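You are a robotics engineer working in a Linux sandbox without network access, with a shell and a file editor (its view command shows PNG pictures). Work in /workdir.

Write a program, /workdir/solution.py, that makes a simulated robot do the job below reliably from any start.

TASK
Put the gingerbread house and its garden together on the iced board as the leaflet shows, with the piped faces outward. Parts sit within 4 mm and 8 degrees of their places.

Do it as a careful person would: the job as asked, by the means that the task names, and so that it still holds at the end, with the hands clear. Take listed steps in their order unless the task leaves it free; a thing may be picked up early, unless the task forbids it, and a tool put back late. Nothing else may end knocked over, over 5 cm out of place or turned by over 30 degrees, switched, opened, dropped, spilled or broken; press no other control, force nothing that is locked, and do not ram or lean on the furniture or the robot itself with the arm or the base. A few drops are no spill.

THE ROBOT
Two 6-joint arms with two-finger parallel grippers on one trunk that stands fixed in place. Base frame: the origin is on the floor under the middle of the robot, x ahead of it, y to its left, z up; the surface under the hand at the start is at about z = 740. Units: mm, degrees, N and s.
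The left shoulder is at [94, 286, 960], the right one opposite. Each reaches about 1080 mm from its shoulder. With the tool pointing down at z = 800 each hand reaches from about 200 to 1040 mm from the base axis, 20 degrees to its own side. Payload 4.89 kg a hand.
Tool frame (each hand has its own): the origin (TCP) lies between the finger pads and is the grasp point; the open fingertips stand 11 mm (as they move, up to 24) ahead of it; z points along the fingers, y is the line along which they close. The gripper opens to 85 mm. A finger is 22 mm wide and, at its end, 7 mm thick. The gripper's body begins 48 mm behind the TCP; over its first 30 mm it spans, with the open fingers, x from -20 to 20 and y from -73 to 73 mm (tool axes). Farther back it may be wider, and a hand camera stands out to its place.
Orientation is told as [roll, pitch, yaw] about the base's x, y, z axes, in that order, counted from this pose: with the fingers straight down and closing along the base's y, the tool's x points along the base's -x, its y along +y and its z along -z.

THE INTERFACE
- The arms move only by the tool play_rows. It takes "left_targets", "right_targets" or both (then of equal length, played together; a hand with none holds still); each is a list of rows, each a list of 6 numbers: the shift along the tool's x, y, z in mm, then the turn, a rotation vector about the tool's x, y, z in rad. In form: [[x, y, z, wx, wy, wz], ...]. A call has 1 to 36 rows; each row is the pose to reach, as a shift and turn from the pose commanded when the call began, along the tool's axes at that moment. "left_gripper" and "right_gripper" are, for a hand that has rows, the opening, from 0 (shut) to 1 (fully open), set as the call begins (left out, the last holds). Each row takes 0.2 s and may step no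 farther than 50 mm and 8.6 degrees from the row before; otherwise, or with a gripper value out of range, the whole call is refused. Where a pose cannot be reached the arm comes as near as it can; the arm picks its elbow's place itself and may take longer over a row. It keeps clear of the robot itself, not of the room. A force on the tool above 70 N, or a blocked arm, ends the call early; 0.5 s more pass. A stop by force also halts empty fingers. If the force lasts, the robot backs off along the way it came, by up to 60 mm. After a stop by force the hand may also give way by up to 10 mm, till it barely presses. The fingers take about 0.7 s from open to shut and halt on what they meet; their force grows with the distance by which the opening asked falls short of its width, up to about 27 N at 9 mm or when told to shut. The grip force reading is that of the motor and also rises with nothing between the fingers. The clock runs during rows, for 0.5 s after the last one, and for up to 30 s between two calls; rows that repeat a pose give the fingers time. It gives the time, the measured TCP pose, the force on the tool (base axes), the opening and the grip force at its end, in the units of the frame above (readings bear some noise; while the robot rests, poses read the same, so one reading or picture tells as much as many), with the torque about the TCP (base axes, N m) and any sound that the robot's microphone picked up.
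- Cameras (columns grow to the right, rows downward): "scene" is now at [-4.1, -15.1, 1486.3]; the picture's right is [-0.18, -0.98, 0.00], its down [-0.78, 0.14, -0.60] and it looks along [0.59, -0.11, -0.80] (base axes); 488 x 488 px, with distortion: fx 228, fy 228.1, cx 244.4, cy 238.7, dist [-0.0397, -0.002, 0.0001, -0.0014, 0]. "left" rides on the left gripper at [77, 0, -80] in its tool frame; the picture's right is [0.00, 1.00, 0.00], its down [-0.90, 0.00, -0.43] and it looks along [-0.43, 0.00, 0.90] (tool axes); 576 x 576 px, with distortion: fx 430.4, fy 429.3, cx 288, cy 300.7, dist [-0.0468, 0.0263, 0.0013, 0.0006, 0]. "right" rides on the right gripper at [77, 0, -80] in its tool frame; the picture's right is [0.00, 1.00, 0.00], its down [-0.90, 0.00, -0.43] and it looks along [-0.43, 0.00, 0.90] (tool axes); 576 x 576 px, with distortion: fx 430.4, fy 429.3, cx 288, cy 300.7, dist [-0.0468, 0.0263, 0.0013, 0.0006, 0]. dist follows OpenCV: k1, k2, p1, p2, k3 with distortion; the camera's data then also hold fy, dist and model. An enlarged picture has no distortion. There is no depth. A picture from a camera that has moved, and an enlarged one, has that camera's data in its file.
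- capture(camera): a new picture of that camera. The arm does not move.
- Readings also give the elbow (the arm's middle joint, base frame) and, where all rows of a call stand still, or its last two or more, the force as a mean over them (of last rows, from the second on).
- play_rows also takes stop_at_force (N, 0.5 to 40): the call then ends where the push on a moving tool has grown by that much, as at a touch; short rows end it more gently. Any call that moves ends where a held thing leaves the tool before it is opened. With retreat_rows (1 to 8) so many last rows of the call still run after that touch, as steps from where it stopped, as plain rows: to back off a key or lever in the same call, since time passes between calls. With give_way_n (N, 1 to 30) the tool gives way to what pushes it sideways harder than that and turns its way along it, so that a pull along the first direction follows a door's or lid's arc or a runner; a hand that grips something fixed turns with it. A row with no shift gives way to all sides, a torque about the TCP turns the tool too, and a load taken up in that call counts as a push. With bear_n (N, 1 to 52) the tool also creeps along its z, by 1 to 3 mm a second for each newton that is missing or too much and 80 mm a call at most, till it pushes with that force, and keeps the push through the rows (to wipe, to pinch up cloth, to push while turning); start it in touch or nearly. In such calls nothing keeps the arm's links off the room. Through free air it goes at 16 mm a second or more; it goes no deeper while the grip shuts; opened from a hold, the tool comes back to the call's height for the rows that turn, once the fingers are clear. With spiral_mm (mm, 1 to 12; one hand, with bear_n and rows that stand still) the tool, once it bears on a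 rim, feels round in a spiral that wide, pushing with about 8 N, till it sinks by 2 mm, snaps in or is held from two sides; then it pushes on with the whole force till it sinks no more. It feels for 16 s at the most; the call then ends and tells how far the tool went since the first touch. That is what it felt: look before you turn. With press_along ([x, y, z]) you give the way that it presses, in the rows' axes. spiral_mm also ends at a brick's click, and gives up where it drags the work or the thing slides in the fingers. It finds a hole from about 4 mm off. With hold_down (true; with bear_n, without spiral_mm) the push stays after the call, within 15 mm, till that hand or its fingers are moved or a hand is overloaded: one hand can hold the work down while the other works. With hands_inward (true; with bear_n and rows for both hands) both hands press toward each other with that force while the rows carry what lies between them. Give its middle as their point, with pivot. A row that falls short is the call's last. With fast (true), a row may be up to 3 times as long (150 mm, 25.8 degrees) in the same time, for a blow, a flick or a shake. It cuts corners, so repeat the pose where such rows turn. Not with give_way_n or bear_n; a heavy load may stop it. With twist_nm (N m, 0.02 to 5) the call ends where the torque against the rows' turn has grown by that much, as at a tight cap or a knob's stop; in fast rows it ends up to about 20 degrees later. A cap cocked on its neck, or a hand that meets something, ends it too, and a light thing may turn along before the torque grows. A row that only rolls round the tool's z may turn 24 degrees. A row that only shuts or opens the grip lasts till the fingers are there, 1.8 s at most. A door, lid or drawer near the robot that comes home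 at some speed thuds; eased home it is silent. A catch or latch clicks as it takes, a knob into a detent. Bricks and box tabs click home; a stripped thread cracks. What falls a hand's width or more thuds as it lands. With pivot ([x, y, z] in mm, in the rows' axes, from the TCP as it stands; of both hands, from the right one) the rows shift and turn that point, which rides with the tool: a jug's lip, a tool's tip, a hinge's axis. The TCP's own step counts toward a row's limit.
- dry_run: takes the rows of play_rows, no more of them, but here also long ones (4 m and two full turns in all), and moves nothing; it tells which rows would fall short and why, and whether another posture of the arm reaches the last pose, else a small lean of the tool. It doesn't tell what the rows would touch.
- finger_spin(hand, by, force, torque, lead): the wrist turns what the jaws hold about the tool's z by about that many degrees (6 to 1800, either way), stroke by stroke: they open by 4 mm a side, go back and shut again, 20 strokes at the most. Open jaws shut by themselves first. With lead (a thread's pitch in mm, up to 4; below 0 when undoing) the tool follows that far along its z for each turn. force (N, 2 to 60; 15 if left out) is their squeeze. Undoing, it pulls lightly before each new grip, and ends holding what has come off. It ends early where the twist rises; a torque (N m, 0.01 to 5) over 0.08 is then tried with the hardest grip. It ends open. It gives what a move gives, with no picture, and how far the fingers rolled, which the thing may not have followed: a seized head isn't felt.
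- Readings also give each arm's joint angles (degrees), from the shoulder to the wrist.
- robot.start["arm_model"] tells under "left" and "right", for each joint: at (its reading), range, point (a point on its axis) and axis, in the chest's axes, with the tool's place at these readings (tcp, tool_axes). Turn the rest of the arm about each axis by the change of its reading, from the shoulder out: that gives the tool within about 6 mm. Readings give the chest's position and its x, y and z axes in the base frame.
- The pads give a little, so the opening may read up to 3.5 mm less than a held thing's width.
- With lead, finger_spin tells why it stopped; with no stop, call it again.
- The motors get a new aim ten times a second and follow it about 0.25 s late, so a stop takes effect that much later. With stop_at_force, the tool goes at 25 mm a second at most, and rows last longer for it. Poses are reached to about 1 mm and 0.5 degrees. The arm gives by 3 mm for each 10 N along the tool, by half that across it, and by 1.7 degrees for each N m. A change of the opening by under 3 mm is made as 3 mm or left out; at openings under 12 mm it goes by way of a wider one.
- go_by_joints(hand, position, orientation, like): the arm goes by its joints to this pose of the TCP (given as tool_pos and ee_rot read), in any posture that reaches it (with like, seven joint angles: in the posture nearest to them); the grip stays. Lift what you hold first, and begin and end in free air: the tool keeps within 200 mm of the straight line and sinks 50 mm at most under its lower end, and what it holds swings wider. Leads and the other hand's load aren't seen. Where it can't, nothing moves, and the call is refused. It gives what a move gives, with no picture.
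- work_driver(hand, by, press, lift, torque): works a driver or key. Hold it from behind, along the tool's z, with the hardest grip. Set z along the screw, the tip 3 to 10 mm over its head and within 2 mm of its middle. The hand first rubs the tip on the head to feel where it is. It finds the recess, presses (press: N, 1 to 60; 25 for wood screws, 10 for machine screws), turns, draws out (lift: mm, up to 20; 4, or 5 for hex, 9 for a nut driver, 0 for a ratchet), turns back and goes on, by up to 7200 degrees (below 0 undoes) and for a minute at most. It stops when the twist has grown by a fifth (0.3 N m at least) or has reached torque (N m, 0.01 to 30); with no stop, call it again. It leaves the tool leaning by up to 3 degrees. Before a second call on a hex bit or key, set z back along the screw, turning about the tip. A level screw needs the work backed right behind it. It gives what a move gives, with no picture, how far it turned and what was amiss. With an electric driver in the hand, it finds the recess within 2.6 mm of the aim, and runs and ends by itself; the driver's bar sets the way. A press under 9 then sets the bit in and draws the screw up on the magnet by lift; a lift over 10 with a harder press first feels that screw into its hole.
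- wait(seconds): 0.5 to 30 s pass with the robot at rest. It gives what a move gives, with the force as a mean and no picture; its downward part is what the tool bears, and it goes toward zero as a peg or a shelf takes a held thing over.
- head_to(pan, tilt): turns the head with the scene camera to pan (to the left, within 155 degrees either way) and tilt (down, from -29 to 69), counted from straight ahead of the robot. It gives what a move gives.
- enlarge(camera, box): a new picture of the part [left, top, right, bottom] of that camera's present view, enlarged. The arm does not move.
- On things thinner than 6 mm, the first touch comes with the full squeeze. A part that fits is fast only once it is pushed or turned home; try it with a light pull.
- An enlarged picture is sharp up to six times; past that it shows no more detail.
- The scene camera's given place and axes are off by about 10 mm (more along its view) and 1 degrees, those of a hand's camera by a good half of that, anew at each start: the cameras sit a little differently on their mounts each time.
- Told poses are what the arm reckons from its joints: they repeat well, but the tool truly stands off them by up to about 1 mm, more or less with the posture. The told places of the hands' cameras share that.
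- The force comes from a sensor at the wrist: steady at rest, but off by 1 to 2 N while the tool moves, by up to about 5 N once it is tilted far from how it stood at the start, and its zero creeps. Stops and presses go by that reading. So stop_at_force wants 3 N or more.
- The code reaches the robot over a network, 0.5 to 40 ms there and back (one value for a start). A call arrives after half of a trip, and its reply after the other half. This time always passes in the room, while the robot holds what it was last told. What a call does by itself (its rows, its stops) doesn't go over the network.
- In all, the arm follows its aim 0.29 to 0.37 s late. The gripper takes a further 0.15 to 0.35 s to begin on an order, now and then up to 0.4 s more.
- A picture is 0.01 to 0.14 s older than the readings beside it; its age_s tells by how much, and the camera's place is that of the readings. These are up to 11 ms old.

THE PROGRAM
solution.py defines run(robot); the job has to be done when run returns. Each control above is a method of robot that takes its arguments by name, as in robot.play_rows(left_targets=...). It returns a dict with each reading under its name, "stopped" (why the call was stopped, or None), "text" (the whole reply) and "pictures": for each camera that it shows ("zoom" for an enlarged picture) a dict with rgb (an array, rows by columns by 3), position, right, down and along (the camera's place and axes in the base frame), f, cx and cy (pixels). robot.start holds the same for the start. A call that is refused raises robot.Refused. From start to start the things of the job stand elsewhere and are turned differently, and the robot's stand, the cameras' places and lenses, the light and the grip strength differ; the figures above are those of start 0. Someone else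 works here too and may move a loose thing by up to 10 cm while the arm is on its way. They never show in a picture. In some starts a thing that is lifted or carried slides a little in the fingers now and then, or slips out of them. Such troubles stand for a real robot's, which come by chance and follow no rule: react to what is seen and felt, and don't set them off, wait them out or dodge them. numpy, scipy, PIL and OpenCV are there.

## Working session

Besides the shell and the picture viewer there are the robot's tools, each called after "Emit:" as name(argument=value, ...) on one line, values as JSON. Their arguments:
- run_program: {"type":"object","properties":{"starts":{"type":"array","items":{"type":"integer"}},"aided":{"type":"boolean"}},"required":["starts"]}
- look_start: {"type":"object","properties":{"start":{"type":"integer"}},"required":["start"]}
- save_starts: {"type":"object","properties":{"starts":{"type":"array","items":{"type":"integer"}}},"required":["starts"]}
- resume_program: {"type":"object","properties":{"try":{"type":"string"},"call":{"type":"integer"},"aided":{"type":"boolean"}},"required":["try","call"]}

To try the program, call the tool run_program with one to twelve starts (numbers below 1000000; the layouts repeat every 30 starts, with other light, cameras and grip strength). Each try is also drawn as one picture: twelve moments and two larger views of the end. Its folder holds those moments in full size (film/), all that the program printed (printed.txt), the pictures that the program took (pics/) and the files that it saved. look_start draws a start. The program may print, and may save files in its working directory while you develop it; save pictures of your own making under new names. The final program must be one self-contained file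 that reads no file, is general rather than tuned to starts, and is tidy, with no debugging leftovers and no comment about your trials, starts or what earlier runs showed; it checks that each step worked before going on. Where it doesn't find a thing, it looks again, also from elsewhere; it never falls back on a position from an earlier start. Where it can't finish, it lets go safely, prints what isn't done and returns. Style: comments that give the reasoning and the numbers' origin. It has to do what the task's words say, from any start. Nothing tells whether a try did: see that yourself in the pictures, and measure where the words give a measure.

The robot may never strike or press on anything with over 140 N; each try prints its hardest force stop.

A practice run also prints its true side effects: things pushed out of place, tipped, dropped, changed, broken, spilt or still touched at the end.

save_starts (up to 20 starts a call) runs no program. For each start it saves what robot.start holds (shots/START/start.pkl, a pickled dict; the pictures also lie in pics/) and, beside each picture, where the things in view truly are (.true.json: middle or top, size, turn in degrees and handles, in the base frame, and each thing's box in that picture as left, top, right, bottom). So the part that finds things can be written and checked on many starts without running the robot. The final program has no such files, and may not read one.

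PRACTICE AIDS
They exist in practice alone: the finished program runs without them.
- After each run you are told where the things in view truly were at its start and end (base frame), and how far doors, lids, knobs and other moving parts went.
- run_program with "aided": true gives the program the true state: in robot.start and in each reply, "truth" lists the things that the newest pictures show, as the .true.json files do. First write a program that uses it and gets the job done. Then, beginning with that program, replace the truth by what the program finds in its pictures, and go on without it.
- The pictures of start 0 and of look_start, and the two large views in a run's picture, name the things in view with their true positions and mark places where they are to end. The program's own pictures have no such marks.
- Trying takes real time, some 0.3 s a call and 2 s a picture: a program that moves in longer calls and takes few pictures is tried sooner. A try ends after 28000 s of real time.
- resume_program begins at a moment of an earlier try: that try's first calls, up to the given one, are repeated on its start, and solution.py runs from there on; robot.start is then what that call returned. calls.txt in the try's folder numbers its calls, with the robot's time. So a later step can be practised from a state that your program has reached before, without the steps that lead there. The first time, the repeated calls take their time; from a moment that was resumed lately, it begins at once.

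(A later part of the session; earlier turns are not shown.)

```bash
cd /workdir && cat src/a_geom.py src/b_model.py
```

```text
import functools
import itertools

import cv2
import numpy as np
from scipy.spatial import ConvexHull, cKDTree
from scipy.spatial.transform import Rotation

# ------------------------------------------------------------------ geometry
# Lengths are in mm and angles in degrees. A pose is a 4 x 4 matrix.

X, Y, Z = np.eye(3)


def unit(v):
    v = np.asarray(v, float)
    return v / np.maximum(np.linalg.norm(v, axis=-1, keepdims=True), 1e-9)


def frame(axes=np.eye(3), at=(0, 0, 0)):
    pose = np.eye(4)
    pose[:3, :3], pose[:3, 3] = axes, at
    return pose


def shift(*v):
    return frame(at=np.ravel(v))


def turn(axis, angle):
    return frame(Rotation.from_rotvec(np.radians(angle) * np.asarray(axis, float)).as_matrix())


def inv(pose):
    return frame(pose[:3, :3].T, -pose[:3, :3].T @ pose[:3, 3])


def apply(pose, points):
    return np.asarray(points, float) @ pose[:3, :3].T + pose[:3, 3]


def from_step(v):
    """The pose of a shift (mm) and a rotation vector (rad)."""
    return frame(Rotation.from_rotvec(v[3:]).as_matrix(), v[:3])


def to_step(pose):
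    return np.r_[pose[:3, 3], Rotation.from_matrix(pose[:3, :3]).as_rotvec()]


def gap(a, b):
    """Distance and angle between two poses."""
    step = to_step(inv(a) @ b)
    return np.linalg.norm(step[:3]), np.degrees(np.linalg.norm(step[3:]))


def heading(angle):
    return np.array([np.cos(np.radians(angle)), np.sin(np.radians(angle)), 0])


def bearing(v):
    return np.degrees(np.arctan2(v[1], v[0]))


class Solid:
    """A convex piece of one material: its face planes, and samples along its edges."""

    def __init__(self, corners, material, spacing=4.0, fitted=True):
        self.corners, self.material = np.array(corners, float), material
        hull = ConvexHull(self.corners)
        self.planes = hull.equations[np.unique(hull.equations.round(5), axis=0, return_index=True)[1]]
        samples = []  # point, direction, and the normals of the two faces that meet there
        for i, face in enumerate(hull.simplices):
            for k, j in enumerate(hull.neighbors[i]):
                first, second = hull.equations[[i, j], :3]
                if fitted and i < j and first @ second < 0.9999:
                    a, b = self.corners[np.delete(face, k)]
                    n = max(1, round(np.linalg.norm(b - a) / spacing))
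                    samples += [[a + (b - a) * (m + 0.5) / n, unit(b - a), first, second] for m in range(n)]
        self.edges = np.array(samples).reshape(-1, 4, 3)


def block(xs, ys, zs, material, **options):
    return Solid(list(itertools.product(xs, ys, zs)), material, **options)


def slab(outline, material, **options):
    """A piece of a biscuit: a convex outline in x and z, 7 mm thick along y."""
    return Solid([(x, y, z) for x, z in outline for y in (-3.5, 3.5)], material, **options)


def rod(a, b, radius, material, sides=16, **options):
    a, b = np.array(a, float), np.array(b, float)
    u = unit(np.cross(b - a, [0.36, 0.48, 0.8]))
    v = unit(np.cross(b - a, u))
    angles = np.arange(sides) * 2 * np.pi / sides
    ring = radius * (np.outer(np.cos(angles), u) + np.outer(np.sin(angles), v))
    return Solid(np.r_[a + ring, b + ring], material, **options)


class Body:
    """A rigid thing. Its pose is in the base frame, or in the tool frame of the hand that holds it.

    Marks are thin solids that only lend their outlines to the fit and hide nothing.
    """

    def __init__(self, name, solids, marks=(), pose=None, hand=None):
        self.name, self.solids, self.pose, self.hand = name, solids, pose, hand
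        most = max(len(s.planes) for s in solids)
        self.planes = np.array([np.resize(s.planes, (most, 4)) for s in solids], np.float32)
        self.materials = np.array([s.material for s in solids], "U8")
        drawn = [*solids, *marks]
        self.edges = np.concatenate([s.edges for s in drawn])
        self.edge_materials = np.repeat([s.material for s in drawn], [len(s.edges) for s in drawn])
        self.corners = np.concatenate([s.corners for s in solids])
        self.middle = (self.corners.min(0) + self.corners.max(0)) / 2
        self.radius = np.linalg.norm(self.corners - self.middle, axis=1).max()

    def cast(self, origin, rays):
        """For unit rays in the body's frame: the distance to the first solid hit, and its material."""
        distance, material = np.full(len(rays), np.inf), np.full(len(rays), "", "U8")
        near = np.linalg.norm(np.cross(self.middle - origin, rays), axis=1) < self.radius
        if near.any():
            normals = self.planes[..., :3]
            height = (normals @ origin + self.planes[..., 3]).astype(np.float32)
            rate = np.tensordot(rays[near].astype(np.float32), normals, (1, 2))
            t = -height / np.where(np.abs(rate) < 1e-7, 1e-7, rate)
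            enter = np.where(rate <= -1e-7, t, 0).max(2)
            leave = np.where(rate > -1e-7, t, np.inf).min(2)
            enter = np.where(enter < leave, enter, np.inf)
            distance[near], material[near] = enter.min(1), self.materials[enter.argmin(1)]
        return distance, material


# -------------------------------------------------------------------- models
# Sizes were measured on enlarged pictures of the kit. Every thing has z up and its front (the piped face,
# the garden, the leaflet's print) toward -y; the origin is in the middle of its underside.

TABLE = 740.0
FLOOR = 16.0          # the top of the icing sheet over the table
RACK_FLOOR = 10.0
HOUSE = 30.0          # y of the house's middle on the board
GABLE_SLOT = 41.0     # the walls' slots lie this far either side of their middle
APEX = 125.0          # the gables' height; they slope at 45 degrees down to their hooks
ROOF = 94.0           # a roof's length down the slope, which is also that from apex to hook
BALL = 11.0           # a lollipop's radius
STICK = 48.5          # from the middle of the ball to the tip of the stick


def mirrored(outline):
    return [outline, [(-x, z) for x, z in outline]]


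def rectangle(left, right, bottom, top):
    return [(left, bottom), (right, bottom), (right, top), (left, top)]


def wall_solids():
    pieces = [rectangle(-60, 60, 0, 33), [(-36.5, 33), (36.5, 33), (36.5, 66), (34.5, 70), (-34.5, 70), (-36.5, 66)],
              *mirrored([(45.5, 33), (60, 33), (60, 70), (47.5, 70), (45.5, 66)])]
    return [slab(piece, "biscuit", spacing=2.5) for piece in pieces]


def gable_solids():
    pieces = [rectangle(-35.5, 35.5, 0, 37), *mirrored(rectangle(44.5, 58, 0, 37)),
              [(-58, 37), (58, 37), (73, 52), (0, APEX), (-73, 52)],
              *mirrored([(66.8, 58.2), (73, 52), (79, 58), (72.8, 64.2)])]
    return [slab(piece, "biscuit", spacing=2.5) for piece in pieces]


def roof_solids():
    return [slab(rectangle(-65, 65, 0, ROOF), "biscuit", spacing=2.5)]


def tree_solids(height):
    tier = (height - 16) / 3
    pieces = [rectangle(-10, 10, 0, 16)]
    for i, (lower, upper) in enumerate(((23, 11), (17, 7.5), (11.5, 0.05))):
        z = 16 + i * tier
        pieces.append([(-lower, z), (lower, z), (upper, z + tier), (-upper, z + tier)])
    return [slab(piece, "green", spacing=2) for piece in pieces]


def fence_solids():
    pickets = [[(x - 7, 0), (x + 7, 0), (x + 7, 30), (x, 36), (x - 7, 30)] for x in (-21, -7, 7, 21)]
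    return [slab(picket, "biscuit", spacing=2) for picket in pickets]


def candy_solids():
    """The candy stick; its origin is in its middle."""
    return [rod((-60, 0, 0), (60, 0, 0), 5, "sugar", spacing=2)]


def lollipop_solids(colour):
    """A lollipop; its origin is in the middle of the ball, and the stick points along -z."""
    k = np.arange(150) + 0.5
    height, angle = 1 - 2 * k / len(k), k * np.pi * (3 - 5 ** 0.5)
    ball = np.c_[np.sqrt(1 - height ** 2) * np.cos(angle), np.sqrt(1 - height ** 2) * np.sin(angle), height]
    return [Solid(ball * (BALL + 0.1), colour), rod((0, 0, -STICK), (0, 0, 1 - BALL), 2.75, "sugar", spacing=1.5)]


def piped(a, b, width):
    """A round-topped ridge of icing on the board; only its long edges are sharp enough to fit."""
    a, b = np.array([*a, 0.0]), np.array([*b, 0.0])
    across, radius = np.cross(Z, unit(b - a)), width / 2
    profile = [(-radius, FLOOR), (radius, FLOOR)]
    profile += [(radius * np.cos(t), 26.5 - radius + radius * np.sin(t)) for t in np.linspace(0, np.pi, 9)]
    ridge = Solid([end + across * x + Z * z for end in (a, b) for x, z in profile], "icing", spacing=3)
    ridge.edges = ridge.edges[np.abs(ridge.edges[:, 1] @ unit(b - a)) > 0.99]
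    return ridge


def disc(x, y, z, radius, material):
    return rod((x, y, z - 0.02), (x, y, z), radius, material, sides=24)


def make_board():
    solids = [block((-130, 130), (-105, 105), (0, FLOOR), "board", fitted=False)]
    marks = [block((-127.8, 127.8), (-102.8, 102.8), (FLOOR - 0.02, FLOOR), "bright")]
    for x, y, half in ((-100, -50, 14), (100, -50, 14), (0, -82, 31.5)):  # sockets of the trees and the fence
        for side in (-1, 1):
            solids.append(piped((x - half + 4, y + side * 6.7), (x + half - 4, y + side * 6.7), 4.6))
            solids.append(piped((x + side * half, y - 6), (x + side * half, y + 6), 4.6))
    for side, other in itertools.product((-1, 1), repeat=2):  # the walls' grooves, and the beads at their ends
        x = side * 40 + other * 7.1
        solids.append(piped((x, HOUSE - 26), (x, HOUSE + 26), 5.5))
        y = HOUSE + other * 65.2
        solids.append(rod((side * 40, y, FLOOR), (side * 40, y, 22), 4, "icing", sides=12))
    for x in (-53, 53):  # the lollipops' sockets
        solids.append(rod((x, -80, FLOOR), (x, -80, 28.4), 10, "icing", fitted=False))
        marks += [disc(x, -80, 30, 10, "rim"), disc(x, -80, 28.5, 3.4, "hole")]
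    return Body("board", solids, marks)


def rack_solids(half_x, half_y, half_rail, slots):
    solids = [block((-half_x, half_x), (-half_y, half_y), (0, RACK_FLOOR), "wood")]
    return solids + [block((-half_rail, half_rail), (y + side * 4.1, y + side * 10.1), (RACK_FLOOR, 22), "wood",
                           fitted=False) for y in slots for side in (-1, 1)]


def make_house_rack():
    return Body("house rack", rack_solids(75, 115, 65, (-90, -30, 30, 90)))


def make_garden_rack():
    solids, marks = rack_solids(100, 140, 75, (0, 60, 120)), []
    for side in (-1, 1):  # two holders for lollipops, and the candy stick's cradle
        solids.append(rod((side * 40, -60, RACK_FLOOR), (side * 40, -60, 24), 9, "wood", fitted=False))
        marks += [disc(side * 40, -60, 25, 9, "rim"), disc(side * 40, -60, 24.1, 3.4, "hole")]
        solids.append(block((side * 31, side * 39), (-124, -106), (RACK_FLOOR, 20), "wood", fitted=False))
    return Body("garden rack", solids, marks)


def make_leaflet():
    panel = Solid([(x, y + d, z) for x in (-210, 210) for y, z in ((-96, 0), (55, 264)) for d in (0, 3)], "paper", 8)
    props = [Solid([(x + d, y, z) for d in (-1, 1) for y, z in ((-90, 2), (70, 2), (30, 212))], "paper", fitted=False)
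             for x in (-126, 126)]
    return Body("leaflet", [panel, block((-210, 210), (-96, 96), (0, 1.5), "paper", spacing=8), *props])


class Part(Body):
    """A piece of the kit: where its rack holds it at first, and where the leaflet puts it on the board."""

    def __init__(self, name, kind, solids, rack=None, racked=None, place=None):
        super().__init__(name, solids)
        self.kind, self.rack, self.racked, self.place = kind, rack, racked, place


def make_parts(house_rack, garden_rack):
    """The parts in the order of the leaflet's steps 2 to 8. Left and right are as seen from the garden."""
    def slot(x, y):
        return shift(x, y, RACK_FLOOR)

    def stand(x, y, angle=0):
        return shift(x, y, FLOOR) @ turn(Z, angle)

    def slope(side):  # the roof's upper inner edge lies on the apexes
        return shift(0, HOUSE, FLOOR + APEX) @ turn(Z, 90 * side) @ turn(X, -45) @ shift(0, -3.5, -ROOF)

    ridge = shift(0, HOUSE, FLOOR + APEX + 5 * 2 ** 0.5) @ turn(Z, 90)  # in the V between the roofs' edges
    return [
        Part("right wall", "wall", wall_solids(), house_rack, slot(0, -90), stand(40, HOUSE, 90)),
        Part("left wall", "wall", wall_solids(), house_rack, slot(0, -30), stand(-40, HOUSE, -90)),
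        Part("door gable", "gable", gable_solids(), house_rack, slot(0, 30), stand(0, HOUSE - GABLE_SLOT)),
        Part("window gable", "gable", gable_solids(), house_rack, slot(0, 90), stand(0, HOUSE + GABLE_SLOT, 180)),
        Part("right roof", "roof", roof_solids(), garden_rack, slot(0, 60), slope(1)),
        Part("left roof", "roof", roof_solids(), garden_rack, slot(0, 120), slope(-1)),
        Part("candy stick", "candy", candy_solids(), garden_rack, shift(0, -115, 25), ridge),
        Part("tall tree", "tree", tree_solids(88), garden_rack, slot(-70, 0), stand(-100, -50)),
        Part("short tree", "tree", tree_solids(60), garden_rack, slot(70, 0), stand(100, -50)),
        Part("fence", "fence", fence_solids(), garden_rack, slot(0, 0), stand(0, -82)),
        Part("red lollipop", "lollipop", lollipop_solids("red"), place=shift(-53, -80, FLOOR + STICK)),
        Part("yellow lollipop", "lollipop", lollipop_solids("yellow"), place=shift(53, -80, FLOOR + STICK)),
    ]
```

```bash
cd /workdir && cat src/c_vision.py src/d_arm.py
```

```text
# -------------------------------------------------------------------- vision
# Things are found by laying their models' outlines on the edges in the pictures.


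def ratio(a, b):
    return (a - b) / (a + b + 12.0)  # the 12 keeps grain in dark places from counting as colour


# For each material: a picture feature that is higher on it than beside it, and the least step that counts.
CUES = {
    "biscuit": (lambda c: ratio(c[..., 0], c[..., 1]), 0.07),
    "green": (lambda c: ratio(c[..., 1], c[..., 0]), 0.07),
    "wood": (lambda c: ratio(c[..., 0], c[..., 2]), 0.08),
    "bright": (lambda c: np.log(c.mean(-1) + 12), 0.04),
    "hole": (lambda c: -np.log(c.mean(-1) + 12), 0.1),
    "finger": (lambda c: -np.log(c.mean(-1) + 12), 0.3),
}


class Shot:
    """One picture, freed of distortion, with the places of its camera and of both tools."""

    def __init__(self, camera, picture, tools):
        self.camera, self.tools = camera, tools
        axes = np.array([picture["right"], picture["down"], picture["along"]], float).T
        self.told = frame(Rotation.from_matrix(axes).as_matrix(), picture["position"])
        self.f, self.centre = picture["f"], np.array([picture["cx"], picture["cy"]], float)
        rgb = np.ascontiguousarray(picture["rgb"])
        if "dist" in picture:
            lens = np.array([[self.f, 0, picture["cx"]], [0, picture["fy"], picture["cy"]], [0, 0, 1]])
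            pinhole = lens.copy()
            pinhole[1, 1] = self.f
            rgb = cv2.undistort(rgb, lens, np.asarray(picture["dist"], float), None, pinhole)
        self.rgb = cv2.GaussianBlur(rgb.astype(np.float32), (0, 0), 0.7)
        self.size = np.array(rgb.shape[1::-1])

    def pixels(self, points):
        """Pixels of points given in the camera's frame."""
        return points[..., :2] / np.maximum(points[..., 2:], 1.0) * self.f + self.centre

    def rays(self, pixels):
        flat = (np.asarray(pixels, float) - self.centre) / self.f
        return unit(np.concatenate([flat, np.ones_like(flat[..., :1])], -1))

    def shows(self, pixels, margin=0):
        return np.all((pixels >= margin) & (pixels <= self.size - 1 - margin), -1)

    def colours(self, pixels):
        """Colours at an array (rows, columns, 2) of pixels."""
        at = pixels.astype(np.float32)
        return cv2.remap(self.rgb, at[..., 0], at[..., 1], cv2.INTER_CUBIC, borderMode=cv2.BORDER_REPLICATE).clip(0)


class Sight:
    """What the cameras can tell about the bodies, given each camera's error on its mount."""

    def __init__(self):
        self.mounts = {camera: np.eye(4) for camera in ("scene", "left", "right")}
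        self.bodies = []

    def eye(self, shot):
        return shot.told @ self.mounts[shot.camera]

    def seen_from(self, shot, body):
        """The body's pose in the camera's frame."""
        return inv(self.eye(shot)) @ (shot.tools[body.hand] @ body.pose if body.hand else body.pose)

    def cast(self, shot, rays, without=()):
        distance, material = np.full(len(rays), np.inf), np.full(len(rays), "", "U8")
        for body in self.bodies:
            if body not in without:
                back = inv(self.seen_from(shot, body))
                d, m = body.cast(back[:3, 3], rays @ back[:3, :3].T)
                material, distance = np.where(d < distance, m, material), np.minimum(d, distance)
        return distance, material

    def outline(self, shot, body):
        """The visible samples of a body's outline: points on the body, outward picture normals, materials."""
        pose = self.seen_from(shot, body)
        points = apply(pose, body.edges[:, 0])
        along, first, second = np.moveaxis(body.edges[:, 1:] @ pose[:3, :3].T, 1, 0)
        sight = unit(points)
        keep = (np.sum(first * sight, 1) * np.sum(second * sight, 1) < 0) & (points[:, 2] > 20)
        keep &= (np.abs(np.sum(along * sight, 1)) < 0.97) & shot.shows(shot.pixels(points), 6)
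        points, along, sight, material = points[keep], along[keep], sight[keep], body.edge_materials[keep]
        across = np.cross(along, sight)
        across *= np.sign(np.sum(across * (first + second)[keep], 1))[:, None]
        normals, pixels = unit(across[:, :2]), shot.pixels(points)
        depth = np.linalg.norm(points, axis=1)
        probes = np.concatenate([pixels + normals * offset for offset in (-2, 0, 3)])
        distance, hit = (a.reshape(3, -1) for a in self.cast(shot, shot.rays(probes)))
        # The edge must not be hidden, nor lie against more of its own material (a joint between two pieces).
        clear = (distance[1] > depth - 1.5) & ((distance[0] > depth - 12) | (hit[0] == material))
        clear &= (distance[2] > depth - 6) & (hit[2] != material)
        return body.edges[keep, 0][clear], normals[clear], material[clear]

    def match(self, shot, body, reach):
        """For the outline's samples: the pixel of the matching edge within `reach` pixels, and whether there is one."""
        points, normals, material = self.outline(shot, body)
        pixels = shot.pixels(apply(self.seen_from(shot, body), points))
        if not len(points):
            return points, normals, pixels, np.zeros(0, bool)
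        offsets = np.arange(-reach - 3, reach + 3.1, 0.5)
        line = pixels[:, None] + normals[:, None] * offsets[:, None]
        beside = normals[:, None, ::-1] * (1, -1)
        profile = np.mean([shot.colours(line + beside * k) for k in (-1, 0, 1)], 0)
        slope = np.linalg.norm(profile[:, 7:-5] - profile[:, 5:-7], axis=2)
        score = np.where(slope > 4, slope, 0)
        for name, (feature, least) in CUES.items():
            rows = material == name
            if rows.any():
                value = feature(profile[rows])
                step = (value[:, :-12] + value[:, 2:-10] - value[:, 10:-2] - value[:, 12:]) / 2
                score[rows] = np.where(step > least, np.sqrt(score[rows]) * np.minimum(step, 4 * least), 0)
        offsets = offsets[6:-6]
        peak = np.zeros_like(score, bool)
        peak[:, 1:-1] = (slope[:, 1:-1] >= slope[:, :-2]) & (slope[:, 1:-1] > slope[:, 2:])
        score = score * peak * np.exp(-0.5 * (offsets / reach) ** 2) * shot.shows(line[:, 6:-6], 3)
        best = score.argmax(1).clip(1, len(offsets) - 2)
        before, top, after = (slope[np.arange(len(best)), best + k] for k in (-1, 0, 1))
        fine = offsets[best] + 0.25 * (before - after) / np.minimum(before - 2 * top + after, -1e-6)
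        found = score.max(1) > 0
        return points, normals, pixels + normals * np.where(found, fine, 0)[:, None], found

    def fit(self, pairs, free, reaches=(12, 8, 5, 3, 2)):
        """Move bodies and camera mounts until the outlines lie on the edges.

        `pairs` lists (shot, body). `free` maps a body or a camera's name to the spread expected along and
        about its own three axes (0 holds it). Returns, per body, the share of its outline that was matched.
        """
        keys = list(free)
        spread = np.concatenate([np.r_[free[k][:3], np.radians(free[k][3:])] for k in keys])
        prior = [self.mounts[k] if isinstance(k, str) else k.pose for k in keys]
        state = np.zeros(len(spread))
        shares = {}
        for reach in reaches:
            matches = [self.match(shot, body, reach) for shot, body in pairs]
            for _ in range(4):
                normal, pull = np.eye(len(state)), -state / np.maximum(spread, 1e-12)
                shares = {body: [] for _, body in pairs}
                for (shot, body), (points, normals, targets, found) in zip(pairs, matches):
                    pose = self.seen_from(shot, body)
                    seen = apply(pose, points)
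                    miss = np.sum((targets - shot.pixels(seen)) * normals, 1)
                    shares[body] += list(found & (np.abs(miss) < 1.5))
                    slope = np.c_[normals, -np.sum(normals * seen[:, :2], 1) / seen[:, 2]] * shot.f / seen[:, 2:]
                    own = slope @ pose[:3, :3]
                    rows = np.zeros((len(points), len(state)))
                    for key, part in ((body, np.c_[own, np.cross(points, own)]),
                                      (shot.camera, -np.c_[slope, np.cross(seen, slope)])):
                        if key in free:
                            rows[:, 6 * keys.index(key):6 * keys.index(key) + 6] = part
                    rows *= spread
                    # Neighbouring samples err alike, so each counts as if it were off by 2 pixels.
                    weight = found / (1 + (miss / max(0.7, reach / 4)) ** 2) / 2.0 ** 2
                    normal += rows.T @ (rows * weight[:, None])
                    pull += rows.T @ (weight * miss)
                state += spread * np.linalg.solve(normal, pull)
                for i, key in enumerate(keys):
                    moved = prior[i] @ from_step(state[6 * i:6 * i + 6])
                    if isinstance(key, str):
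                        self.mounts[key] = moved
                    else:
                        key.pose = moved
        return {body: np.sum(hits) / max(len(hits), 12) for body, hits in shares.items()}


# ---------------------------------------------------------- arms and grippers
# Link lengths are those of robot.start["arm_model"]; the joint that never moves is left out.

HANDS = ("left", "right")
UPPER_ARM, FOREARM, WRIST, HAND_LENGTH, OFFSET = 425.0, 392.0, 100.0, 242.0, 134.0
DOWN = np.diag([-1.0, 1.0, -1.0])  # the tool's axes at roll = pitch = yaw = 0
# Inside the joints' ranges, and clear of the stretched elbow and the straight wrist, where the arm is hard to steer.
JOINT_LOW = np.array([-120, -60, 14, -55, 22, -170])
JOINT_HIGH = np.array([120, 105, 150, 200, 158, 170])
# The hand camera in the tool frame: the picture's right, down and view, and its place.
CAMERA = frame(np.array([[0, 1, 0], [-0.9018, 0, -0.4322], [-0.4322, 0, 0.9018]]).T, (76.9, 0, -79.1))


def shoulder_of(hand):
    return np.array([60.0, -420.0 if hand == "right" else 420.0, 960.0])


def dot(a, b):
    return np.sum(a * b, -1)


def joints_for(hand, tools):
    """Joint angles (..., 6) with the elbow up for tool poses (..., 4, 4); NaN where the arm is too short."""
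    side = 1 if hand == "right" else -1
    x, z = tools[..., :3, 0], tools[..., :3, 2]
    wrist = tools[..., :3, 3] - HAND_LENGTH * z - shoulder_of(hand)
    with np.errstate(invalid="ignore"):
        swing = np.arctan2(wrist[..., 1], wrist[..., 0])
        swing = swing - np.arcsin(OFFSET * side / np.linalg.norm(wrist[..., :2], axis=-1))
        out = np.stack([np.cos(swing), np.sin(swing), 0 * swing], -1)
        across = np.cross(Z, out)
        link = unit(np.cross(z, across))
        forearm_end = wrist - WRIST * link
        far, high = dot(forearm_end, out), forearm_end[..., 2]
        elbow = np.arccos((far ** 2 + high ** 2 - UPPER_ARM ** 2 - FOREARM ** 2) / (2 * UPPER_ARM * FOREARM))
    lift = np.arctan2(far, high) - np.arctan2(FOREARM * np.sin(elbow), UPPER_ARM + FOREARM * np.cos(elbow))
    nod = lift + elbow - np.arctan2(-link[..., 2], dot(link, out))
    lean = np.arccos(np.clip(side * dot(z, across), -1, 1))
    roll = side * np.arctan2(-dot(x, np.cross(z, link)), -dot(x, link))
    return np.degrees(np.stack([side * swing, lift, elbow, nod, lean, roll], -1))


def in_range(joints):
    return np.all((joints >= JOINT_LOW) & (joints <= JOINT_HIGH), -1)


def skeleton(hand, joints):
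    """Tool poses, and the arm's links as (start, end, radius), for joint angles (..., 6)."""
    side = 1 if hand == "right" else -1
    swing, lift, elbow, nod, lean, roll = np.moveaxis(np.radians(joints)[..., None], -2, 0)
    out = np.cos(swing) * X + np.sin(side * swing) * Y
    across = side * np.cross(Z, out)
    pitch = lift + elbow - nod
    link = out * np.cos(pitch) - Z * np.sin(pitch)
    z = across * np.cos(lean) - (Z * np.cos(pitch) + out * np.sin(pitch)) * np.sin(lean)
    x = -link * np.cos(roll) - np.cross(z, link) * np.sin(side * roll)
    root = shoulder_of(hand) + 0 * out
    bend = root + UPPER_ARM * (out * np.sin(lift) + Z * np.cos(lift))
    end = bend + FOREARM * (out * np.sin(lift + elbow) + Z * np.cos(lift + elbow))
    wrist = end + OFFSET * across + WRIST * link
    tools = np.tile(np.eye(4), (*x.shape[:-1], 1, 1))
    tools[..., :3, :] = np.stack([x, np.cross(z, x), z, wrist + HAND_LENGTH * z], -1)
    links = [(root + 138 * across, bend + 138 * across, 56), (bend + 150 * across, bend, 62),
             (bend + 7 * across, end + 7 * across, 44), (end - 10 * across, end + OFFSET * across, 44),
             (end + OFFSET * across - 15 * link, wrist, 44), (wrist - 15 * z, wrist + 105 * z, 42)]
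    return tools, links


def tip_reach(opening):
    """How far the fingertips stand ahead of the TCP: they swing on 57 mm links."""
    return 24.4 - 57 + np.sqrt(57 ** 2 - (opening / 2 - 6.2) ** 2)


def finger_joints(opening):
    """The outer link of a finger, from the fingertip's end to the knuckle, as (y, z) in the tool frame."""
    share = opening / 85
    return (opening / 2 + 25, tip_reach(opening) - 51), (57 + 22 * share - 10 * share ** 2, -62 - 28 * share)


@functools.lru_cache(None)
def gripper_balls(opening):
    """Balls (x, y, z, radius) that fill the gripper with its camera; taken from pictures of one hand by the other."""
    face, tip = opening / 2, tip_reach(opening)
    near, knuckle = np.array(finger_joints(opening))
    half = [(x, face + 3.3, tip - z, 3.3) for x in (-7.7, -2.6, 2.6, 7.7) for z in (3.3, 9, 16, 25, 34)]
    half += [(x, face + y, tip - 0.8, 0.3) for x in (-10, 0, 10) for y in (0.3, 6.3)]
    half += [(x, face + 8.5, tip - z, 4.3) for x in (-4, 4) for z in (11, 19, 27, 35)]
    half += [(x, face + y, tip - z, 6.5) for x in (-8, 8) for y, z in ((7, 44), (15, 49))]
    half += [(x, *(near + (knuckle - near) * k), 7.5) for x in (-9, 9) for k in np.linspace(0, 1, 6)]
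    half += [(x, face + 7 + (6 - face) * k, tip - 54 + (-16 - tip) * k, 6.5) for x in (-13, 13) for k in (0, 0.5, 1)]
    half += [(x, y, z, 11) for x in (-9, 9) for y, z in ((10, -59), (22, -68), (32, -83))]
    half += [(0, (knuckle[0] + 36) / 2, (knuckle[1] - 88) / 2, 13)]
    body = [(0, 0, z, 40) for z in (-126, -150)] + [(x, 0, z, 22) for x, z in ((-40, -97), (-40, -112), (83, -95))]
    return np.array(half + [(x, -y, z, r) for x, y, z, r in half] + body + [(55, 0, -115, 12)])


def robot_balls(hand, joints, opening):
    """Tool poses (n, 4, 4), and centres (n, m, 3) and radii (m) of balls that fill an arm with its gripper."""
    tools, links = skeleton(hand, joints)
    gripper = gripper_balls(round(opening))
    centres = [gripper[:, :3] @ tools[:, :3, :3].transpose(0, 2, 1) + tools[:, None, :3, 3]]
    radii = [gripper[:, 3]]
    for (start, end, radius), count in zip(links, (8, 3, 14, 5, 4, 4)):
        centres.append(start[:, None] + (end - start)[:, None] * np.linspace(0, 1, count)[:, None])
        radii.append(np.full(count, radius))
    return tools, np.concatenate(centres, 1), np.concatenate(radii)


@functools.lru_cache(None)
def skin(body):
    """A search tree of points all over a body's surface."""
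    spacing, points = max(1.5, body.radius / 70), []
    for solid in body.solids:
        for a, b, c in solid.corners[ConvexHull(solid.corners).simplices]:
            u, v = np.meshgrid(*(np.linspace(0, 1, int(np.linalg.norm(p - a) / spacing) + 2) for p in (b, c)))
            points.append((a + u[..., None] * (b - a) + v[..., None] * (c - a))[u + v <= 1.001])
    return cKDTree(thinned(np.concatenate(points), spacing * 0.7))


def thinned(points, cell):
    return points[np.unique(np.round(points / cell), axis=0, return_index=True)[1]]


@functools.lru_cache(None)
def load_balls(body):
    """Points on a carried body, about 8 mm apart; balls of 5 mm round them cover it."""
    return thinned(skin(body).data, 8)


def clearance(centres, radii, bodies, far=40.0):
    """For n sets of balls: the least gap of each set to the table and the bodies, up to `far`."""
    least = np.minimum((centres[..., 2] - radii).min(1) - TABLE, far)
    for body in bodies:
        # The leaflet is known least well, and it is the arm's bulky links that pass it.
        extra = 8.0 if body.name == "leaflet" else 0.0
        local = apply(inv(body.pose), centres)
        outside = np.maximum(body.corners.min(0) - local, local - body.corners.max(0)).clip(0)
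        rows, columns = np.nonzero(np.linalg.norm(outside, axis=2) - radii - extra < least[:, None])
        if len(rows):
            distance = skin(body).query(local[rows, columns], distance_upper_bound=far + 75)[0]
            np.minimum.at(least, rows, distance - radii[columns] - extra)
    return least
```

```bash
cd /workdir && cat dev.py leaf.py tw.py mont.py geofit.py; cat solution.py; cat lib0.py
```

```text
import glob,pickle,os,sys,json,time
for _f in sorted(glob.glob('/workdir/src/*.py')): exec(compile(open(_f).read(),_f,'exec'))
from mont import mont
np.set_printoptions(suppress=True,precision=2,linewidth=170)
def draw(sight,shot,bodies=None,scale=2,reach=2,gam=.8):
    im=cv2.resize((255*(shot.rgb.clip(0,255)/255)**gam).astype('u1'),None,fx=scale,fy=scale,interpolation=cv2.INTER_CUBIC)
    for b in bodies or sight.bodies:
        if b.pose is None or not len(b.edges): continue
        p,n,t,f=sight.match(shot,b,reach);px=shot.pixels(apply(sight.seen_from(shot,b),p))
        for a,ok in zip(px,f):
            c=tuple(int(v) for v in ((a+.5)*scale-.5)*16);cv2.circle(im,c,16,(0,255,255) if ok else (255,0,255),-1,cv2.LINE_AA,4)
    return im
def oldshots(path):
    return [Shot(v['hand'],v,{v['hand']:frame(v['R'],v['p'])}) for v in pickle.load(open(path,'rb'))]
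from dev import *
def truth(s):
    T={}
    for c in('scene','left','right'):
        for t in json.load(open(f'/workdir/shots/{s}/pics/000_{c}.true.json'))['things']: T[t['name'],tuple(t['centre'])]=t
    return list(T.values())
def startshots(s):
    d=pickle.load(open(f'/workdir/shots/{s}/start.pkl','rb'))
    tools={h:frame(Rotation.from_euler('xyz',d[h+'_ee_rot'],degrees=True).as_matrix()@np.diag([-1.,1,-1]),d[h+'_tool_pos']) for h in('left','right')}
    return {c:Shot(c,p,tools) for c,p in d['pictures'].items()}
def wire(S,shot,bodies,box,k):
    im=cv2.resize(shot.rgb.clip(0,255).astype('u1')[box[1]:box[3],box[0]:box[2]],None,fx=k,fy=k,interpolation=cv2.INTER_CUBIC)
    for b in bodies:
        for a in shot.pixels(apply(S.seen_from(shot,b),b.edges[:,0])):
            cv2.circle(im,tuple(int(v) for v in((a-box[:2]+.5)*k-.5)),1,(255,0,255),-1)
    return im
if __name__=='__main__':
    ims=[];S=Sight()
    for s in(0,2,18,10):
        t=[t for t in truth(s) if t['name']=='leaflet'];t=t[0] if t else dict(centre=[980,-53,873],yaw=-141)
        b=Body('l',[Solid([(x,y+d,z) for x in(-210,210) for y,z in((-96,0),(20,265)) for d in(0,3)],'p',8),block((-210,210),(-96,96),(0,2),'p',spacing=8)]+[Solid([(x+d,y,z) for d in(-1,1) for y,z in((-90,2),(90,2),(0,212))],'p',8) for x in(-140,140)],pose=shift(*t['centre'][:2],740)@turn(Z,t['yaw']))
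        sh=startshots(s)['scene'];c=sh.pixels(apply(S.seen_from(sh,b),b.middle)).astype(int)
        ims.append(wire(S,sh,[b],np.r_[c-95,c+95],2.5))
    mont(ims,4,'pics/a.png')
    for s in range(30):
        T=truth(s);print(s,sorted(set((t['yaw']) for t in T if 'wall' in t['name'] or 'gable' in t['name'])),sorted(set(t['yaw'] for t in T if any(k in t['name'] for k in('roof','tree','fence','candy')))),end='; ')
from leaf import *
def world(s):
    """true world for layout s"""
    T=truth(s);P=lambda t:shift(*t['centre'][:2],740)@turn(Z,t['yaw'])
    board,A,B,leaf=KIT
    board.pose=P([t for t in T if t['name'][:4]=='iced'][0])
    l=[t for t in T if t['name']=='leaflet'];leaf.pose=P(l[0] if l else dict(centre=[980,-53],yaw=-141))
    A.pose=P([t for t in T if t['name']=='door gable'][0])@shift(0,-30,0)
    a,b=[[t for t in T if t['name'].startswith(k)][0] for k in('tall','short')]
    B.pose=P(dict(centre=(np.array(a['centre'])+b['centre'])/2,yaw=a['yaw']))
    for p in PARTS:
        p.hand=None
        if p.rack: p.pose=p.rack.pose@p.racked
        else:
            t=[t for t in T if t['name']==p.name];p.pose=None
            if t: t=t[0];p.truth=t;p.pose=shift(t['centre'])@turn(Z,t['yaw']+YO)@turn(Y,t['tilt'])@shift(0,0,30-11.5)
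    return KIT,PARTS
YO=0
KIT=[make_board(),make_house_rack(),make_garden_rack(),make_leaflet()];PARTS=make_parts(*KIT[1:3])
if __name__=='__main__':
    for h in HANDS:
        q=np.array([[10,30,60,100,70,40.]]);t,_=skeleton(h,q);print(joints_for(h,t))
    print(joints_for('right',frame(Rotation.from_euler('xyz',[-0.1,-35,-45],degrees=True).as_matrix()@DOWN,[760.3,108.7,1000.3])))
    ims=[];S=Sight()
    for s in(0,1,2,4,7,12,16,27,29,15,9,23):
        K,P=world(s);sh=startshots(s)['left'];S.bodies=[]
        L=[p for p in P[-2:] if p.pose is not None]
        c=sh.pixels(apply(S.seen_from(sh,K[2]),[0,0,0])).astype(int).clip(170,406)
        ims.append(wire(S,sh,L,np.r_[c-170,c+170],1.4));print(s,[(p.truth['yaw'],p.truth['tilt'],apply(inv(K[2].pose),p.truth['centre']).round().tolist()) for p in L])
    mont(ims,4,'pics/a.png')
import numpy as np, cv2
def mont(ims,cols,path,size=None,labels=None):
    size=size or ims[0].shape[1]
    rows=(len(ims)+cols-1)//cols; W=np.zeros((rows*size,cols*size,3),np.uint8)
    for i,im in enumerate(ims):
        if im.ndim==2: im=np.dstack([im]*3)
        k=size/max(im.shape[:2]); im=cv2.resize(np.ascontiguousarray(im),None,fx=k,fy=k,interpolation=cv2.INTER_AREA if k<1 else cv2.INTER_CUBIC)[:size,:size].copy()
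        cv2.putText(im,str(labels[i] if labels else i),(4,16),0,.5,(0,255,255),1)
        W[i//cols*size:i//cols*size+im.shape[0],i%cols*size:i%cols*size+im.shape[1]]=im
    cv2.imwrite(path,W[...,::-1])
from dev import *
from scipy.spatial import cKDTree
def geofit(S,shots,makers,P,names,free,reaches,sig=2.0,pershot=0.0):
    """makers: {body: fn(P)->(solids,marks)}; names: params to fit; free: pose dofs as in Sight.fit"""
    P0=dict(P)
    for reach in reaches:
        for b,f in makers.items(): b.__init__(b.name,*f(P),pose=b.pose,hand=b.hand)
        D={}
        for b,f in makers.items():
            key=lambda e:np.c_[e[:,0],abs(e[:,1])*.3,(e[:,2]+e[:,3])*.3]
            D[b]=[]
            for n in names:
                Q=dict(P);Q[n]+=.002;c=Body('',*f(Q));d,i=cKDTree(key(c.edges)).query(key(b.edges))
                D[b].append(np.where(d[:,None]<.01,(c.edges[i,0]-b.edges[:,0])/.002,0))
            D[b]=np.array(D[b])
        keys=list(free);spread=np.concatenate([np.r_[free[k][:3],np.radians(free[k][3:])] for k in keys]+[np.full(len(names),sig)])
        A=[];r=[];w=[]
        for shot in shots:
            for b in makers:
                if b.hand and b.hand!=shot.camera and b.hand not in shot.tools: continue
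                pts,nr,tg,found=S.match(shot,b,reach)
                if not len(pts): continue
                pose=S.seen_from(shot,b);seen=apply(pose,pts);miss=np.sum((tg-shot.pixels(seen))*nr,1)
                slope=np.c_[nr,-np.sum(nr*seen[:,:2],1)/seen[:,2]]*shot.f/seen[:,2:];own=slope@pose[:3,:3]
                rows=np.zeros((len(pts),len(spread)))
                for key,part in((b,np.c_[own,np.cross(pts,own)]),(shot.camera,-np.c_[slope,np.cross(seen,slope)])):
                    if key in free: rows[:,6*keys.index(key):6*keys.index(key)+6]=part
                i=cKDTree(b.edges[:,0]).query(pts)[1]
                if names: rows[:,6*len(keys):]=np.einsum('knc,nc->nk',D[b][:,i],own)
                A.append(rows[found]*spread);r.append(miss[found])
        A=np.concatenate(A);r=np.concatenate(r);x=np.zeros(len(spread));x0=np.zeros(len(spread));x0[6*len(keys):]=[(P0[n]-P[n])/sig for n in names]
        for it in range(6):
            w=1/(1+((r-A@x)/max(.8,reach/4))**2)/4
            H=A.T@(A*w[:,None])+np.eye(len(x));x=np.linalg.solve(H,A.T@(w*r)+x0)
        res=r-A@x;x=x*spread
        for i,k in enumerate(keys):
            if isinstance(k,str): S.mounts[k]=S.mounts[k]@from_step(x[6*i:6*i+6])
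            else: k.pose=k.pose@from_step(x[6*i:6*i+6])
        for n,v in zip(names,x[6*len(keys):]): P[n]+=v
    for b,f in makers.items(): b.__init__(b.name,*f(P),pose=b.pose,hand=b.hand)
    sd=(np.sqrt(np.diag(np.linalg.inv(H)))*spread)[6*len(keys):]
    print('n',len(r),'med',np.median(abs(res)).round(2),' '.join(f'{n}={P[n]:.2f}({s:.2f})' for n,s in zip(names,sd)))
    for k in keys: print('  ',k if isinstance(k,str) else k.name,to_step(S.mounts[k] if isinstance(k,str) else k.pose)*[1,1,1,57.3,57.3,57.3])
def roughfingers(h):
    return Body('f',[block((-13,13),(s*41,s*75),(-60,13),'x',fitted=False) for s in(-1,1)],pose=np.eye(4),hand=h)
import numpy as np, cv2, pickle
from scipy.spatial.transform import Rotation as Rot
R0=np.diag([-1.,1,-1])
def rpy2R(r): return Rot.from_euler('xyz',r,degrees=True).as_matrix()@R0
def R2rpy(R): return Rot.from_matrix(R@R0).as_euler('xyz',degrees=True)
class Arm:
    def __init__(s,robot,h):
        s.r=robot;s.h=h;s.upd(robot.start)
    def upd(s,d):
        s.d=d;s.p=np.array(d[s.h+'_tool_pos'],float);s.R=rpy2R(d[s.h+'_ee_rot'])
    def move(s,p,R=None,grip=None,step=40,**k):
        p=np.array(p,float); R=s.R if R is None else R
        dp=s.R.T@(p-s.p); w=Rot.from_matrix(s.R.T@R).as_rotvec()
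        n=max(1,int(np.ceil(max(np.linalg.norm(dp)/step,np.degrees(np.linalg.norm(w))/8))))
        rows=[list(dp*i/n)+list(w*i/n) for i in range(1,n+1)]
        a={s.h+'_targets':rows}
        if grip is not None:a[s.h+'_gripper']=grip
        d=s.r.play_rows(**a,**k);s.upd(d)
        print(s.h,'move',p.round(1),R2rpy(R).round(1),'->',s.p,d[s.h+'_ee_rot'],d['stopped'],d[s.h+'_joint angles'],list(d.get('pictures',{})))
        return d
def look_R(along,up=(0,0,1)):
    a=np.array(along,float);a/=np.linalg.norm(a)
    r=np.cross(a,up);r/=np.linalg.norm(r);dn=np.cross(a,r)
    C=np.array([[0,1,0],[-.9018,0,-.4323],[-.4323,0,.9018]])
    return np.array([r,dn,a]).T@C
Z=np.array([0,0,1.])
def unit(v): v=np.asarray(v,float); return v/np.linalg.norm(v)
def ik(h,p,R):
    s=1 if h=='right' else -1
    B=np.array([60,-420*s,960.]); W=p-242*R[:,2]-B
    r=np.hypot(W[0],W[1]); phi=np.arctan2(W[1],W[0])-np.arcsin(134*s/r)
    e=np.array([np.cos(phi),np.sin(phi),0]);n=np.array([-e[1],e[0],0])
    u=unit(np.cross(R[:,2],n))
    w1=W-100*u; a,b=w1@e,w1[2]; D=np.hypot(a,b)
    c=(D*D-425**2-392**2)/(2*425*392)
    if abs(c)>1: return None
    q4=np.arccos(c); q2=np.arctan2(a,b)-np.arctan2(392*np.sin(q4),425+392*np.cos(q4))
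    al=np.arctan2(-u[2],u@e)
    q6=np.arccos(s*R[:,2]@n)
    v=np.cross(R[:,2],u)
    q7=np.arctan2(-R[:,0]@v,-R[:,0]@u)
    return np.degrees([s*phi,q2,0,q4,q2+q4-al,q6,s*q7])
CT=np.array([[0,1,0],[-.9018,0,-.4323],[-.4323,0,.9018]])
def view(target,dist,az,el):
    """camera looks at target, heading az (deg), el below the horizontal (90=straight down); fingers on the far side"""
    az,el=np.radians([az,el]); h=np.array([np.cos(az),np.sin(az),0])
    a=h*np.cos(el)-Z*np.sin(el); dn=h*np.sin(el)+Z*np.cos(el); r=np.cross(dn,a)
    R=np.array([r,dn,a]).T@CT
    return np.array(target)-a*dist-R@np.array([77,0,-80.]),R
np.set_printoptions(suppress=True,precision=2,linewidth=160)
def fk(h,q):
    s=1 if h=='right' else -1
    q=np.radians(q); phi=s*q[0]
    e=np.array([np.cos(phi),np.sin(phi),0]);n=np.array([-e[1],e[0],0])
    al=q[1]+q[3]-q[4]; u=e*np.cos(al)-Z*np.sin(al); dn=-Z*np.cos(al)-e*np.sin(al)
    z=s*n*np.cos(q[5])+dn*np.sin(q[5]); v=np.cross(z,u)
    x=-(u*np.cos(s*q[6])+v*np.sin(s*q[6]))
    p=np.array([60,-420*s,960.])+134*s*n+425*(e*np.sin(q[1])+Z*np.cos(q[1]))+392*(e*np.sin(q[1]+q[3])+Z*np.cos(q[1]+q[3]))+100*u+242*z
    return p,np.array([x,np.cross(z,x),z]).T
def jmove(A,p,R,grip=None):
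    q0=ik(A.h,A.p,A.R);q1=ik(A.h,np.array(p,float),R)
    n=int(np.ceil(max(np.abs(q1-q0)[:5].max()/5,np.abs(q1-q0).max()/6,np.linalg.norm(p-A.p)/30,1)))
    for k in range(0,n,30):
        rows=[]
        for i in range(k+1,min(n,k+30)+1):
            pp,RR=fk(A.h,q0+(q1-q0)*i/n)
            rows.append(list(A.R.T@(pp-A.p))+list(Rot.from_matrix(A.R.T@RR).as_rotvec()))
        a={A.h+'_targets':rows+[rows[-1]]}
        if grip is not None:a[A.h+'_gripper']=grip
        d=A.r.play_rows(**a);A.upd(d)
        if d['stopped']:print('STOP',d['stopped'])
    return d
def run(robot):
    Ar={h:Arm(robot,h) for h in('left','right')};L=Ar['left'];A=Ar['right']
    out=[]
    def snap(h,tag,box=None):
        d=robot.capture(camera=h) if box is None else robot.enlarge(camera=h,box=box)
        if not out: print(d.keys(),d['text'])
        P=dict(list(d['pictures'].values())[0]);P.update(tag=tag,hand=h,p=Ar[h].p,R=Ar[h].R,tools={k:(a.p,a.R) for k,a in Ar.items()},zoom=box is not None,w=A.d['right_gripper_width'],truth=d.get('truth'))
        out.append(P);pickle.dump(out,open('views.pkl','wb'))
    def show(t,d): print(t,d['t'],d['right_tool_pos'],d['right_ee_rot'],'F',d['right_ft_force'],d['right_torque'],'w',d['right_gripper_width'],d['right_grip_force'],d['stopped'])
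    def settle():
        d=robot.wait(seconds=.5);A.upd(d);L.upd(d);return d
    def grip(w,n=5):
        d=robot.play_rows(right_targets=[[0]*6]*n,right_gripper=w/85);A.upd(d);show('grip %g'%w,d)
    def lin(p,R=None,step=20,**k):
        R=A.R if R is None else R
        dp=A.R.T@(p-A.p); w=Rot.from_matrix(A.R.T@R).as_rotvec();n=max(1,int(np.ceil(np.linalg.norm(dp)/step)))
        d=robot.play_rows(right_targets=[list(dp*i/n)+list(w*i/n) for i in range(1,n+1)],**k);A.upd(d);show('lin %s'%p.round(1),d);show('  settled',settle());return d
    show('j',jmove(A,np.array([620,-60,1130.]),rpy2R([0,0,90])));show('s',settle());show('s',settle())
    p,R=view([620,-60,1190],330,-90,15);print(ik('left',p,R));jmove(L,np.array([460,383,1150.]),L.R);jmove(L,p,R);settle()
    for w in(85,30,15,0):
        grip(w);snap('left',w)
        if w in(15,0):snap('left',w,[190,290,390,490])
        snap('right',w)
    jmove(A,np.array([620,-60,1130.]),rpy2R([0,0,0]));settle()
    for w in(0,85): grip(w);snap('left',w)
    grip(25)
    jmove(L,np.array([460,383,1150.]),rpy2R([0,0,0]))
    R=rpy2R([0,0,114-180]);c=np.array([814,-331,800.])
    jmove(A,np.array([720,-200,1050.]),R);jmove(A,c+Z*100,R);settle();lin(c+Z*60,R);snap('right','hover');lin(c,R);grip(0);snap('right','held');lin(c+Z*130,R);snap('right','lifted')
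    ex,ey=np.array([np.cos(np.radians(100.8)),np.sin(np.radians(100.8)),0]),np.array([-np.sin(np.radians(100.8)),np.cos(np.radians(100.8)),0])
    R=rpy2R([0,0,114-180+(100.8+90-114)-360]);t=np.array([709.8,-69.4,804])+ex*40+ey*30
    jmove(A,t+Z*100,R);settle();lin(t+Z*25,R);lin(t+Z*25,R);snap('right','over');snap('right','over',[168,250,408,490])
    d=lin(t-Z*5,R,step=3,stop_at_force=4);print(d['text'][:400]);snap('right','in')
    grip(20);lin(A.p+Z*100);grip(85);snap('right','after')
    print([t for t in out[-1]['truth'] if 'wall' in t['name'] or 'iced' in t['name']])
import numpy as np, cv2, pickle
from scipy.spatial.transform import Rotation as Rot
R0=np.diag([-1.,1,-1])
def rpy2R(r): return Rot.from_euler('xyz',r,degrees=True).as_matrix()@R0
def R2rpy(R): return Rot.from_matrix(R@R0).as_euler('xyz',degrees=True)
class Arm:
    def __init__(s,robot,h):
        s.r=robot;s.h=h;s.upd(robot.start)
    def upd(s,d):
        s.d=d;s.p=np.array(d[s.h+'_tool_pos'],float);s.R=rpy2R(d[s.h+'_ee_rot'])
    def move(s,p,R=None,grip=None,step=40,**k):
        p=np.array(p,float); R=s.R if R is None else R
        dp=s.R.T@(p-s.p); w=Rot.from_matrix(s.R.T@R).as_rotvec()
        n=max(1,int(np.ceil(max(np.linalg.norm(dp)/step,np.degrees(np.linalg.norm(w))/8))))
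        rows=[list(dp*i/n)+list(w*i/n) for i in range(1,n+1)]
        a={s.h+'_targets':rows}
        if grip is not None:a[s.h+'_gripper']=grip
        d=s.r.play_rows(**a,**k);s.upd(d)
        print(s.h,'move',p.round(1),R2rpy(R).round(1),'->',s.p,d[s.h+'_ee_rot'],d['stopped'],d[s.h+'_joint angles'],list(d.get('pictures',{})))
        return d
def look_R(along,up=(0,0,1)):
    a=np.array(along,float);a/=np.linalg.norm(a)
    r=np.cross(a,up);r/=np.linalg.norm(r);dn=np.cross(a,r)
    C=np.array([[0,1,0],[-.9018,0,-.4323],[-.4323,0,.9018]])
    return np.array([r,dn,a]).T@C
Z=np.array([0,0,1.])
def unit(v): v=np.asarray(v,float); return v/np.linalg.norm(v)
def ik(h,p,R):
    s=1 if h=='right' else -1
    B=np.array([60,-420*s,960.]); W=p-242*R[:,2]-B
    r=np.hypot(W[0],W[1]); phi=np.arctan2(W[1],W[0])-np.arcsin(134*s/r)
    e=np.array([np.cos(phi),np.sin(phi),0]);n=np.array([-e[1],e[0],0])
    u=unit(np.cross(R[:,2],n))
    w1=W-100*u; a,b=w1@e,w1[2]; D=np.hypot(a,b)
    c=(D*D-425**2-392**2)/(2*425*392)
    if abs(c)>1: return None
    q4=np.arccos(c); q2=np.arctan2(a,b)-np.arctan2(392*np.sin(q4),425+392*np.cos(q4))
    al=np.arctan2(-u[2],u@e)
    q6=np.arccos(s*R[:,2]@n)
    v=np.cross(R[:,2],u)
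    q7=np.arctan2(-R[:,0]@v,-R[:,0]@u)
    return np.degrees([s*phi,q2,0,q4,q2+q4-al,q6,s*q7])
CT=np.array([[0,1,0],[-.9018,0,-.4323],[-.4323,0,.9018]])
def view(target,dist,az,el):
    """camera looks at target, heading az (deg), el below the horizontal (90=straight down); fingers on the far side"""
    az,el=np.radians([az,el]); h=np.array([np.cos(az),np.sin(az),0])
    a=h*np.cos(el)-Z*np.sin(el); dn=h*np.sin(el)+Z*np.cos(el); r=np.cross(dn,a)
    R=np.array([r,dn,a]).T@CT
    return np.array(target)-a*dist-R@np.array([77,0,-80.]),R
np.set_printoptions(suppress=True,precision=2,linewidth=160)
def fk(h,q):
    s=1 if h=='right' else -1
    q=np.radians(q); phi=s*q[0]
    e=np.array([np.cos(phi),np.sin(phi),0]);n=np.array([-e[1],e[0],0])
    al=q[1]+q[3]-q[4]; u=e*np.cos(al)-Z*np.sin(al); dn=-Z*np.cos(al)-e*np.sin(al)
    z=s*n*np.cos(q[5])+dn*np.sin(q[5]); v=np.cross(z,u)
    x=-(u*np.cos(s*q[6])+v*np.sin(s*q[6]))
    p=np.array([60,-420*s,960.])+134*s*n+425*(e*np.sin(q[1])+Z*np.cos(q[1]))+392*(e*np.sin(q[1]+q[3])+Z*np.cos(q[1]+q[3]))+100*u+242*z
    return p,np.array([x,np.cross(z,x),z]).T
def jmove(A,p,R,grip=None):
    q0=ik(A.h,A.p,A.R);q1=ik(A.h,np.array(p,float),R)
    n=int(np.ceil(max(np.abs(q1-q0)[:5].max()/5,np.abs(q1-q0).max()/6,np.linalg.norm(p-A.p)/30,1)))
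    for k in range(0,n,30):
        rows=[]
        for i in range(k+1,min(n,k+30)+1):
            pp,RR=fk(A.h,q0+(q1-q0)*i/n)
            rows.append(list(A.R.T@(pp-A.p))+list(Rot.from_matrix(A.R.T@RR).as_rotvec()))
        a={A.h+'_targets':rows+[rows[-1]]}
        if grip is not None:a[A.h+'_gripper']=grip
        d=A.r.play_rows(**a);A.upd(d)
        if d['stopped']:print('STOP',d['stopped'])
    return d
```

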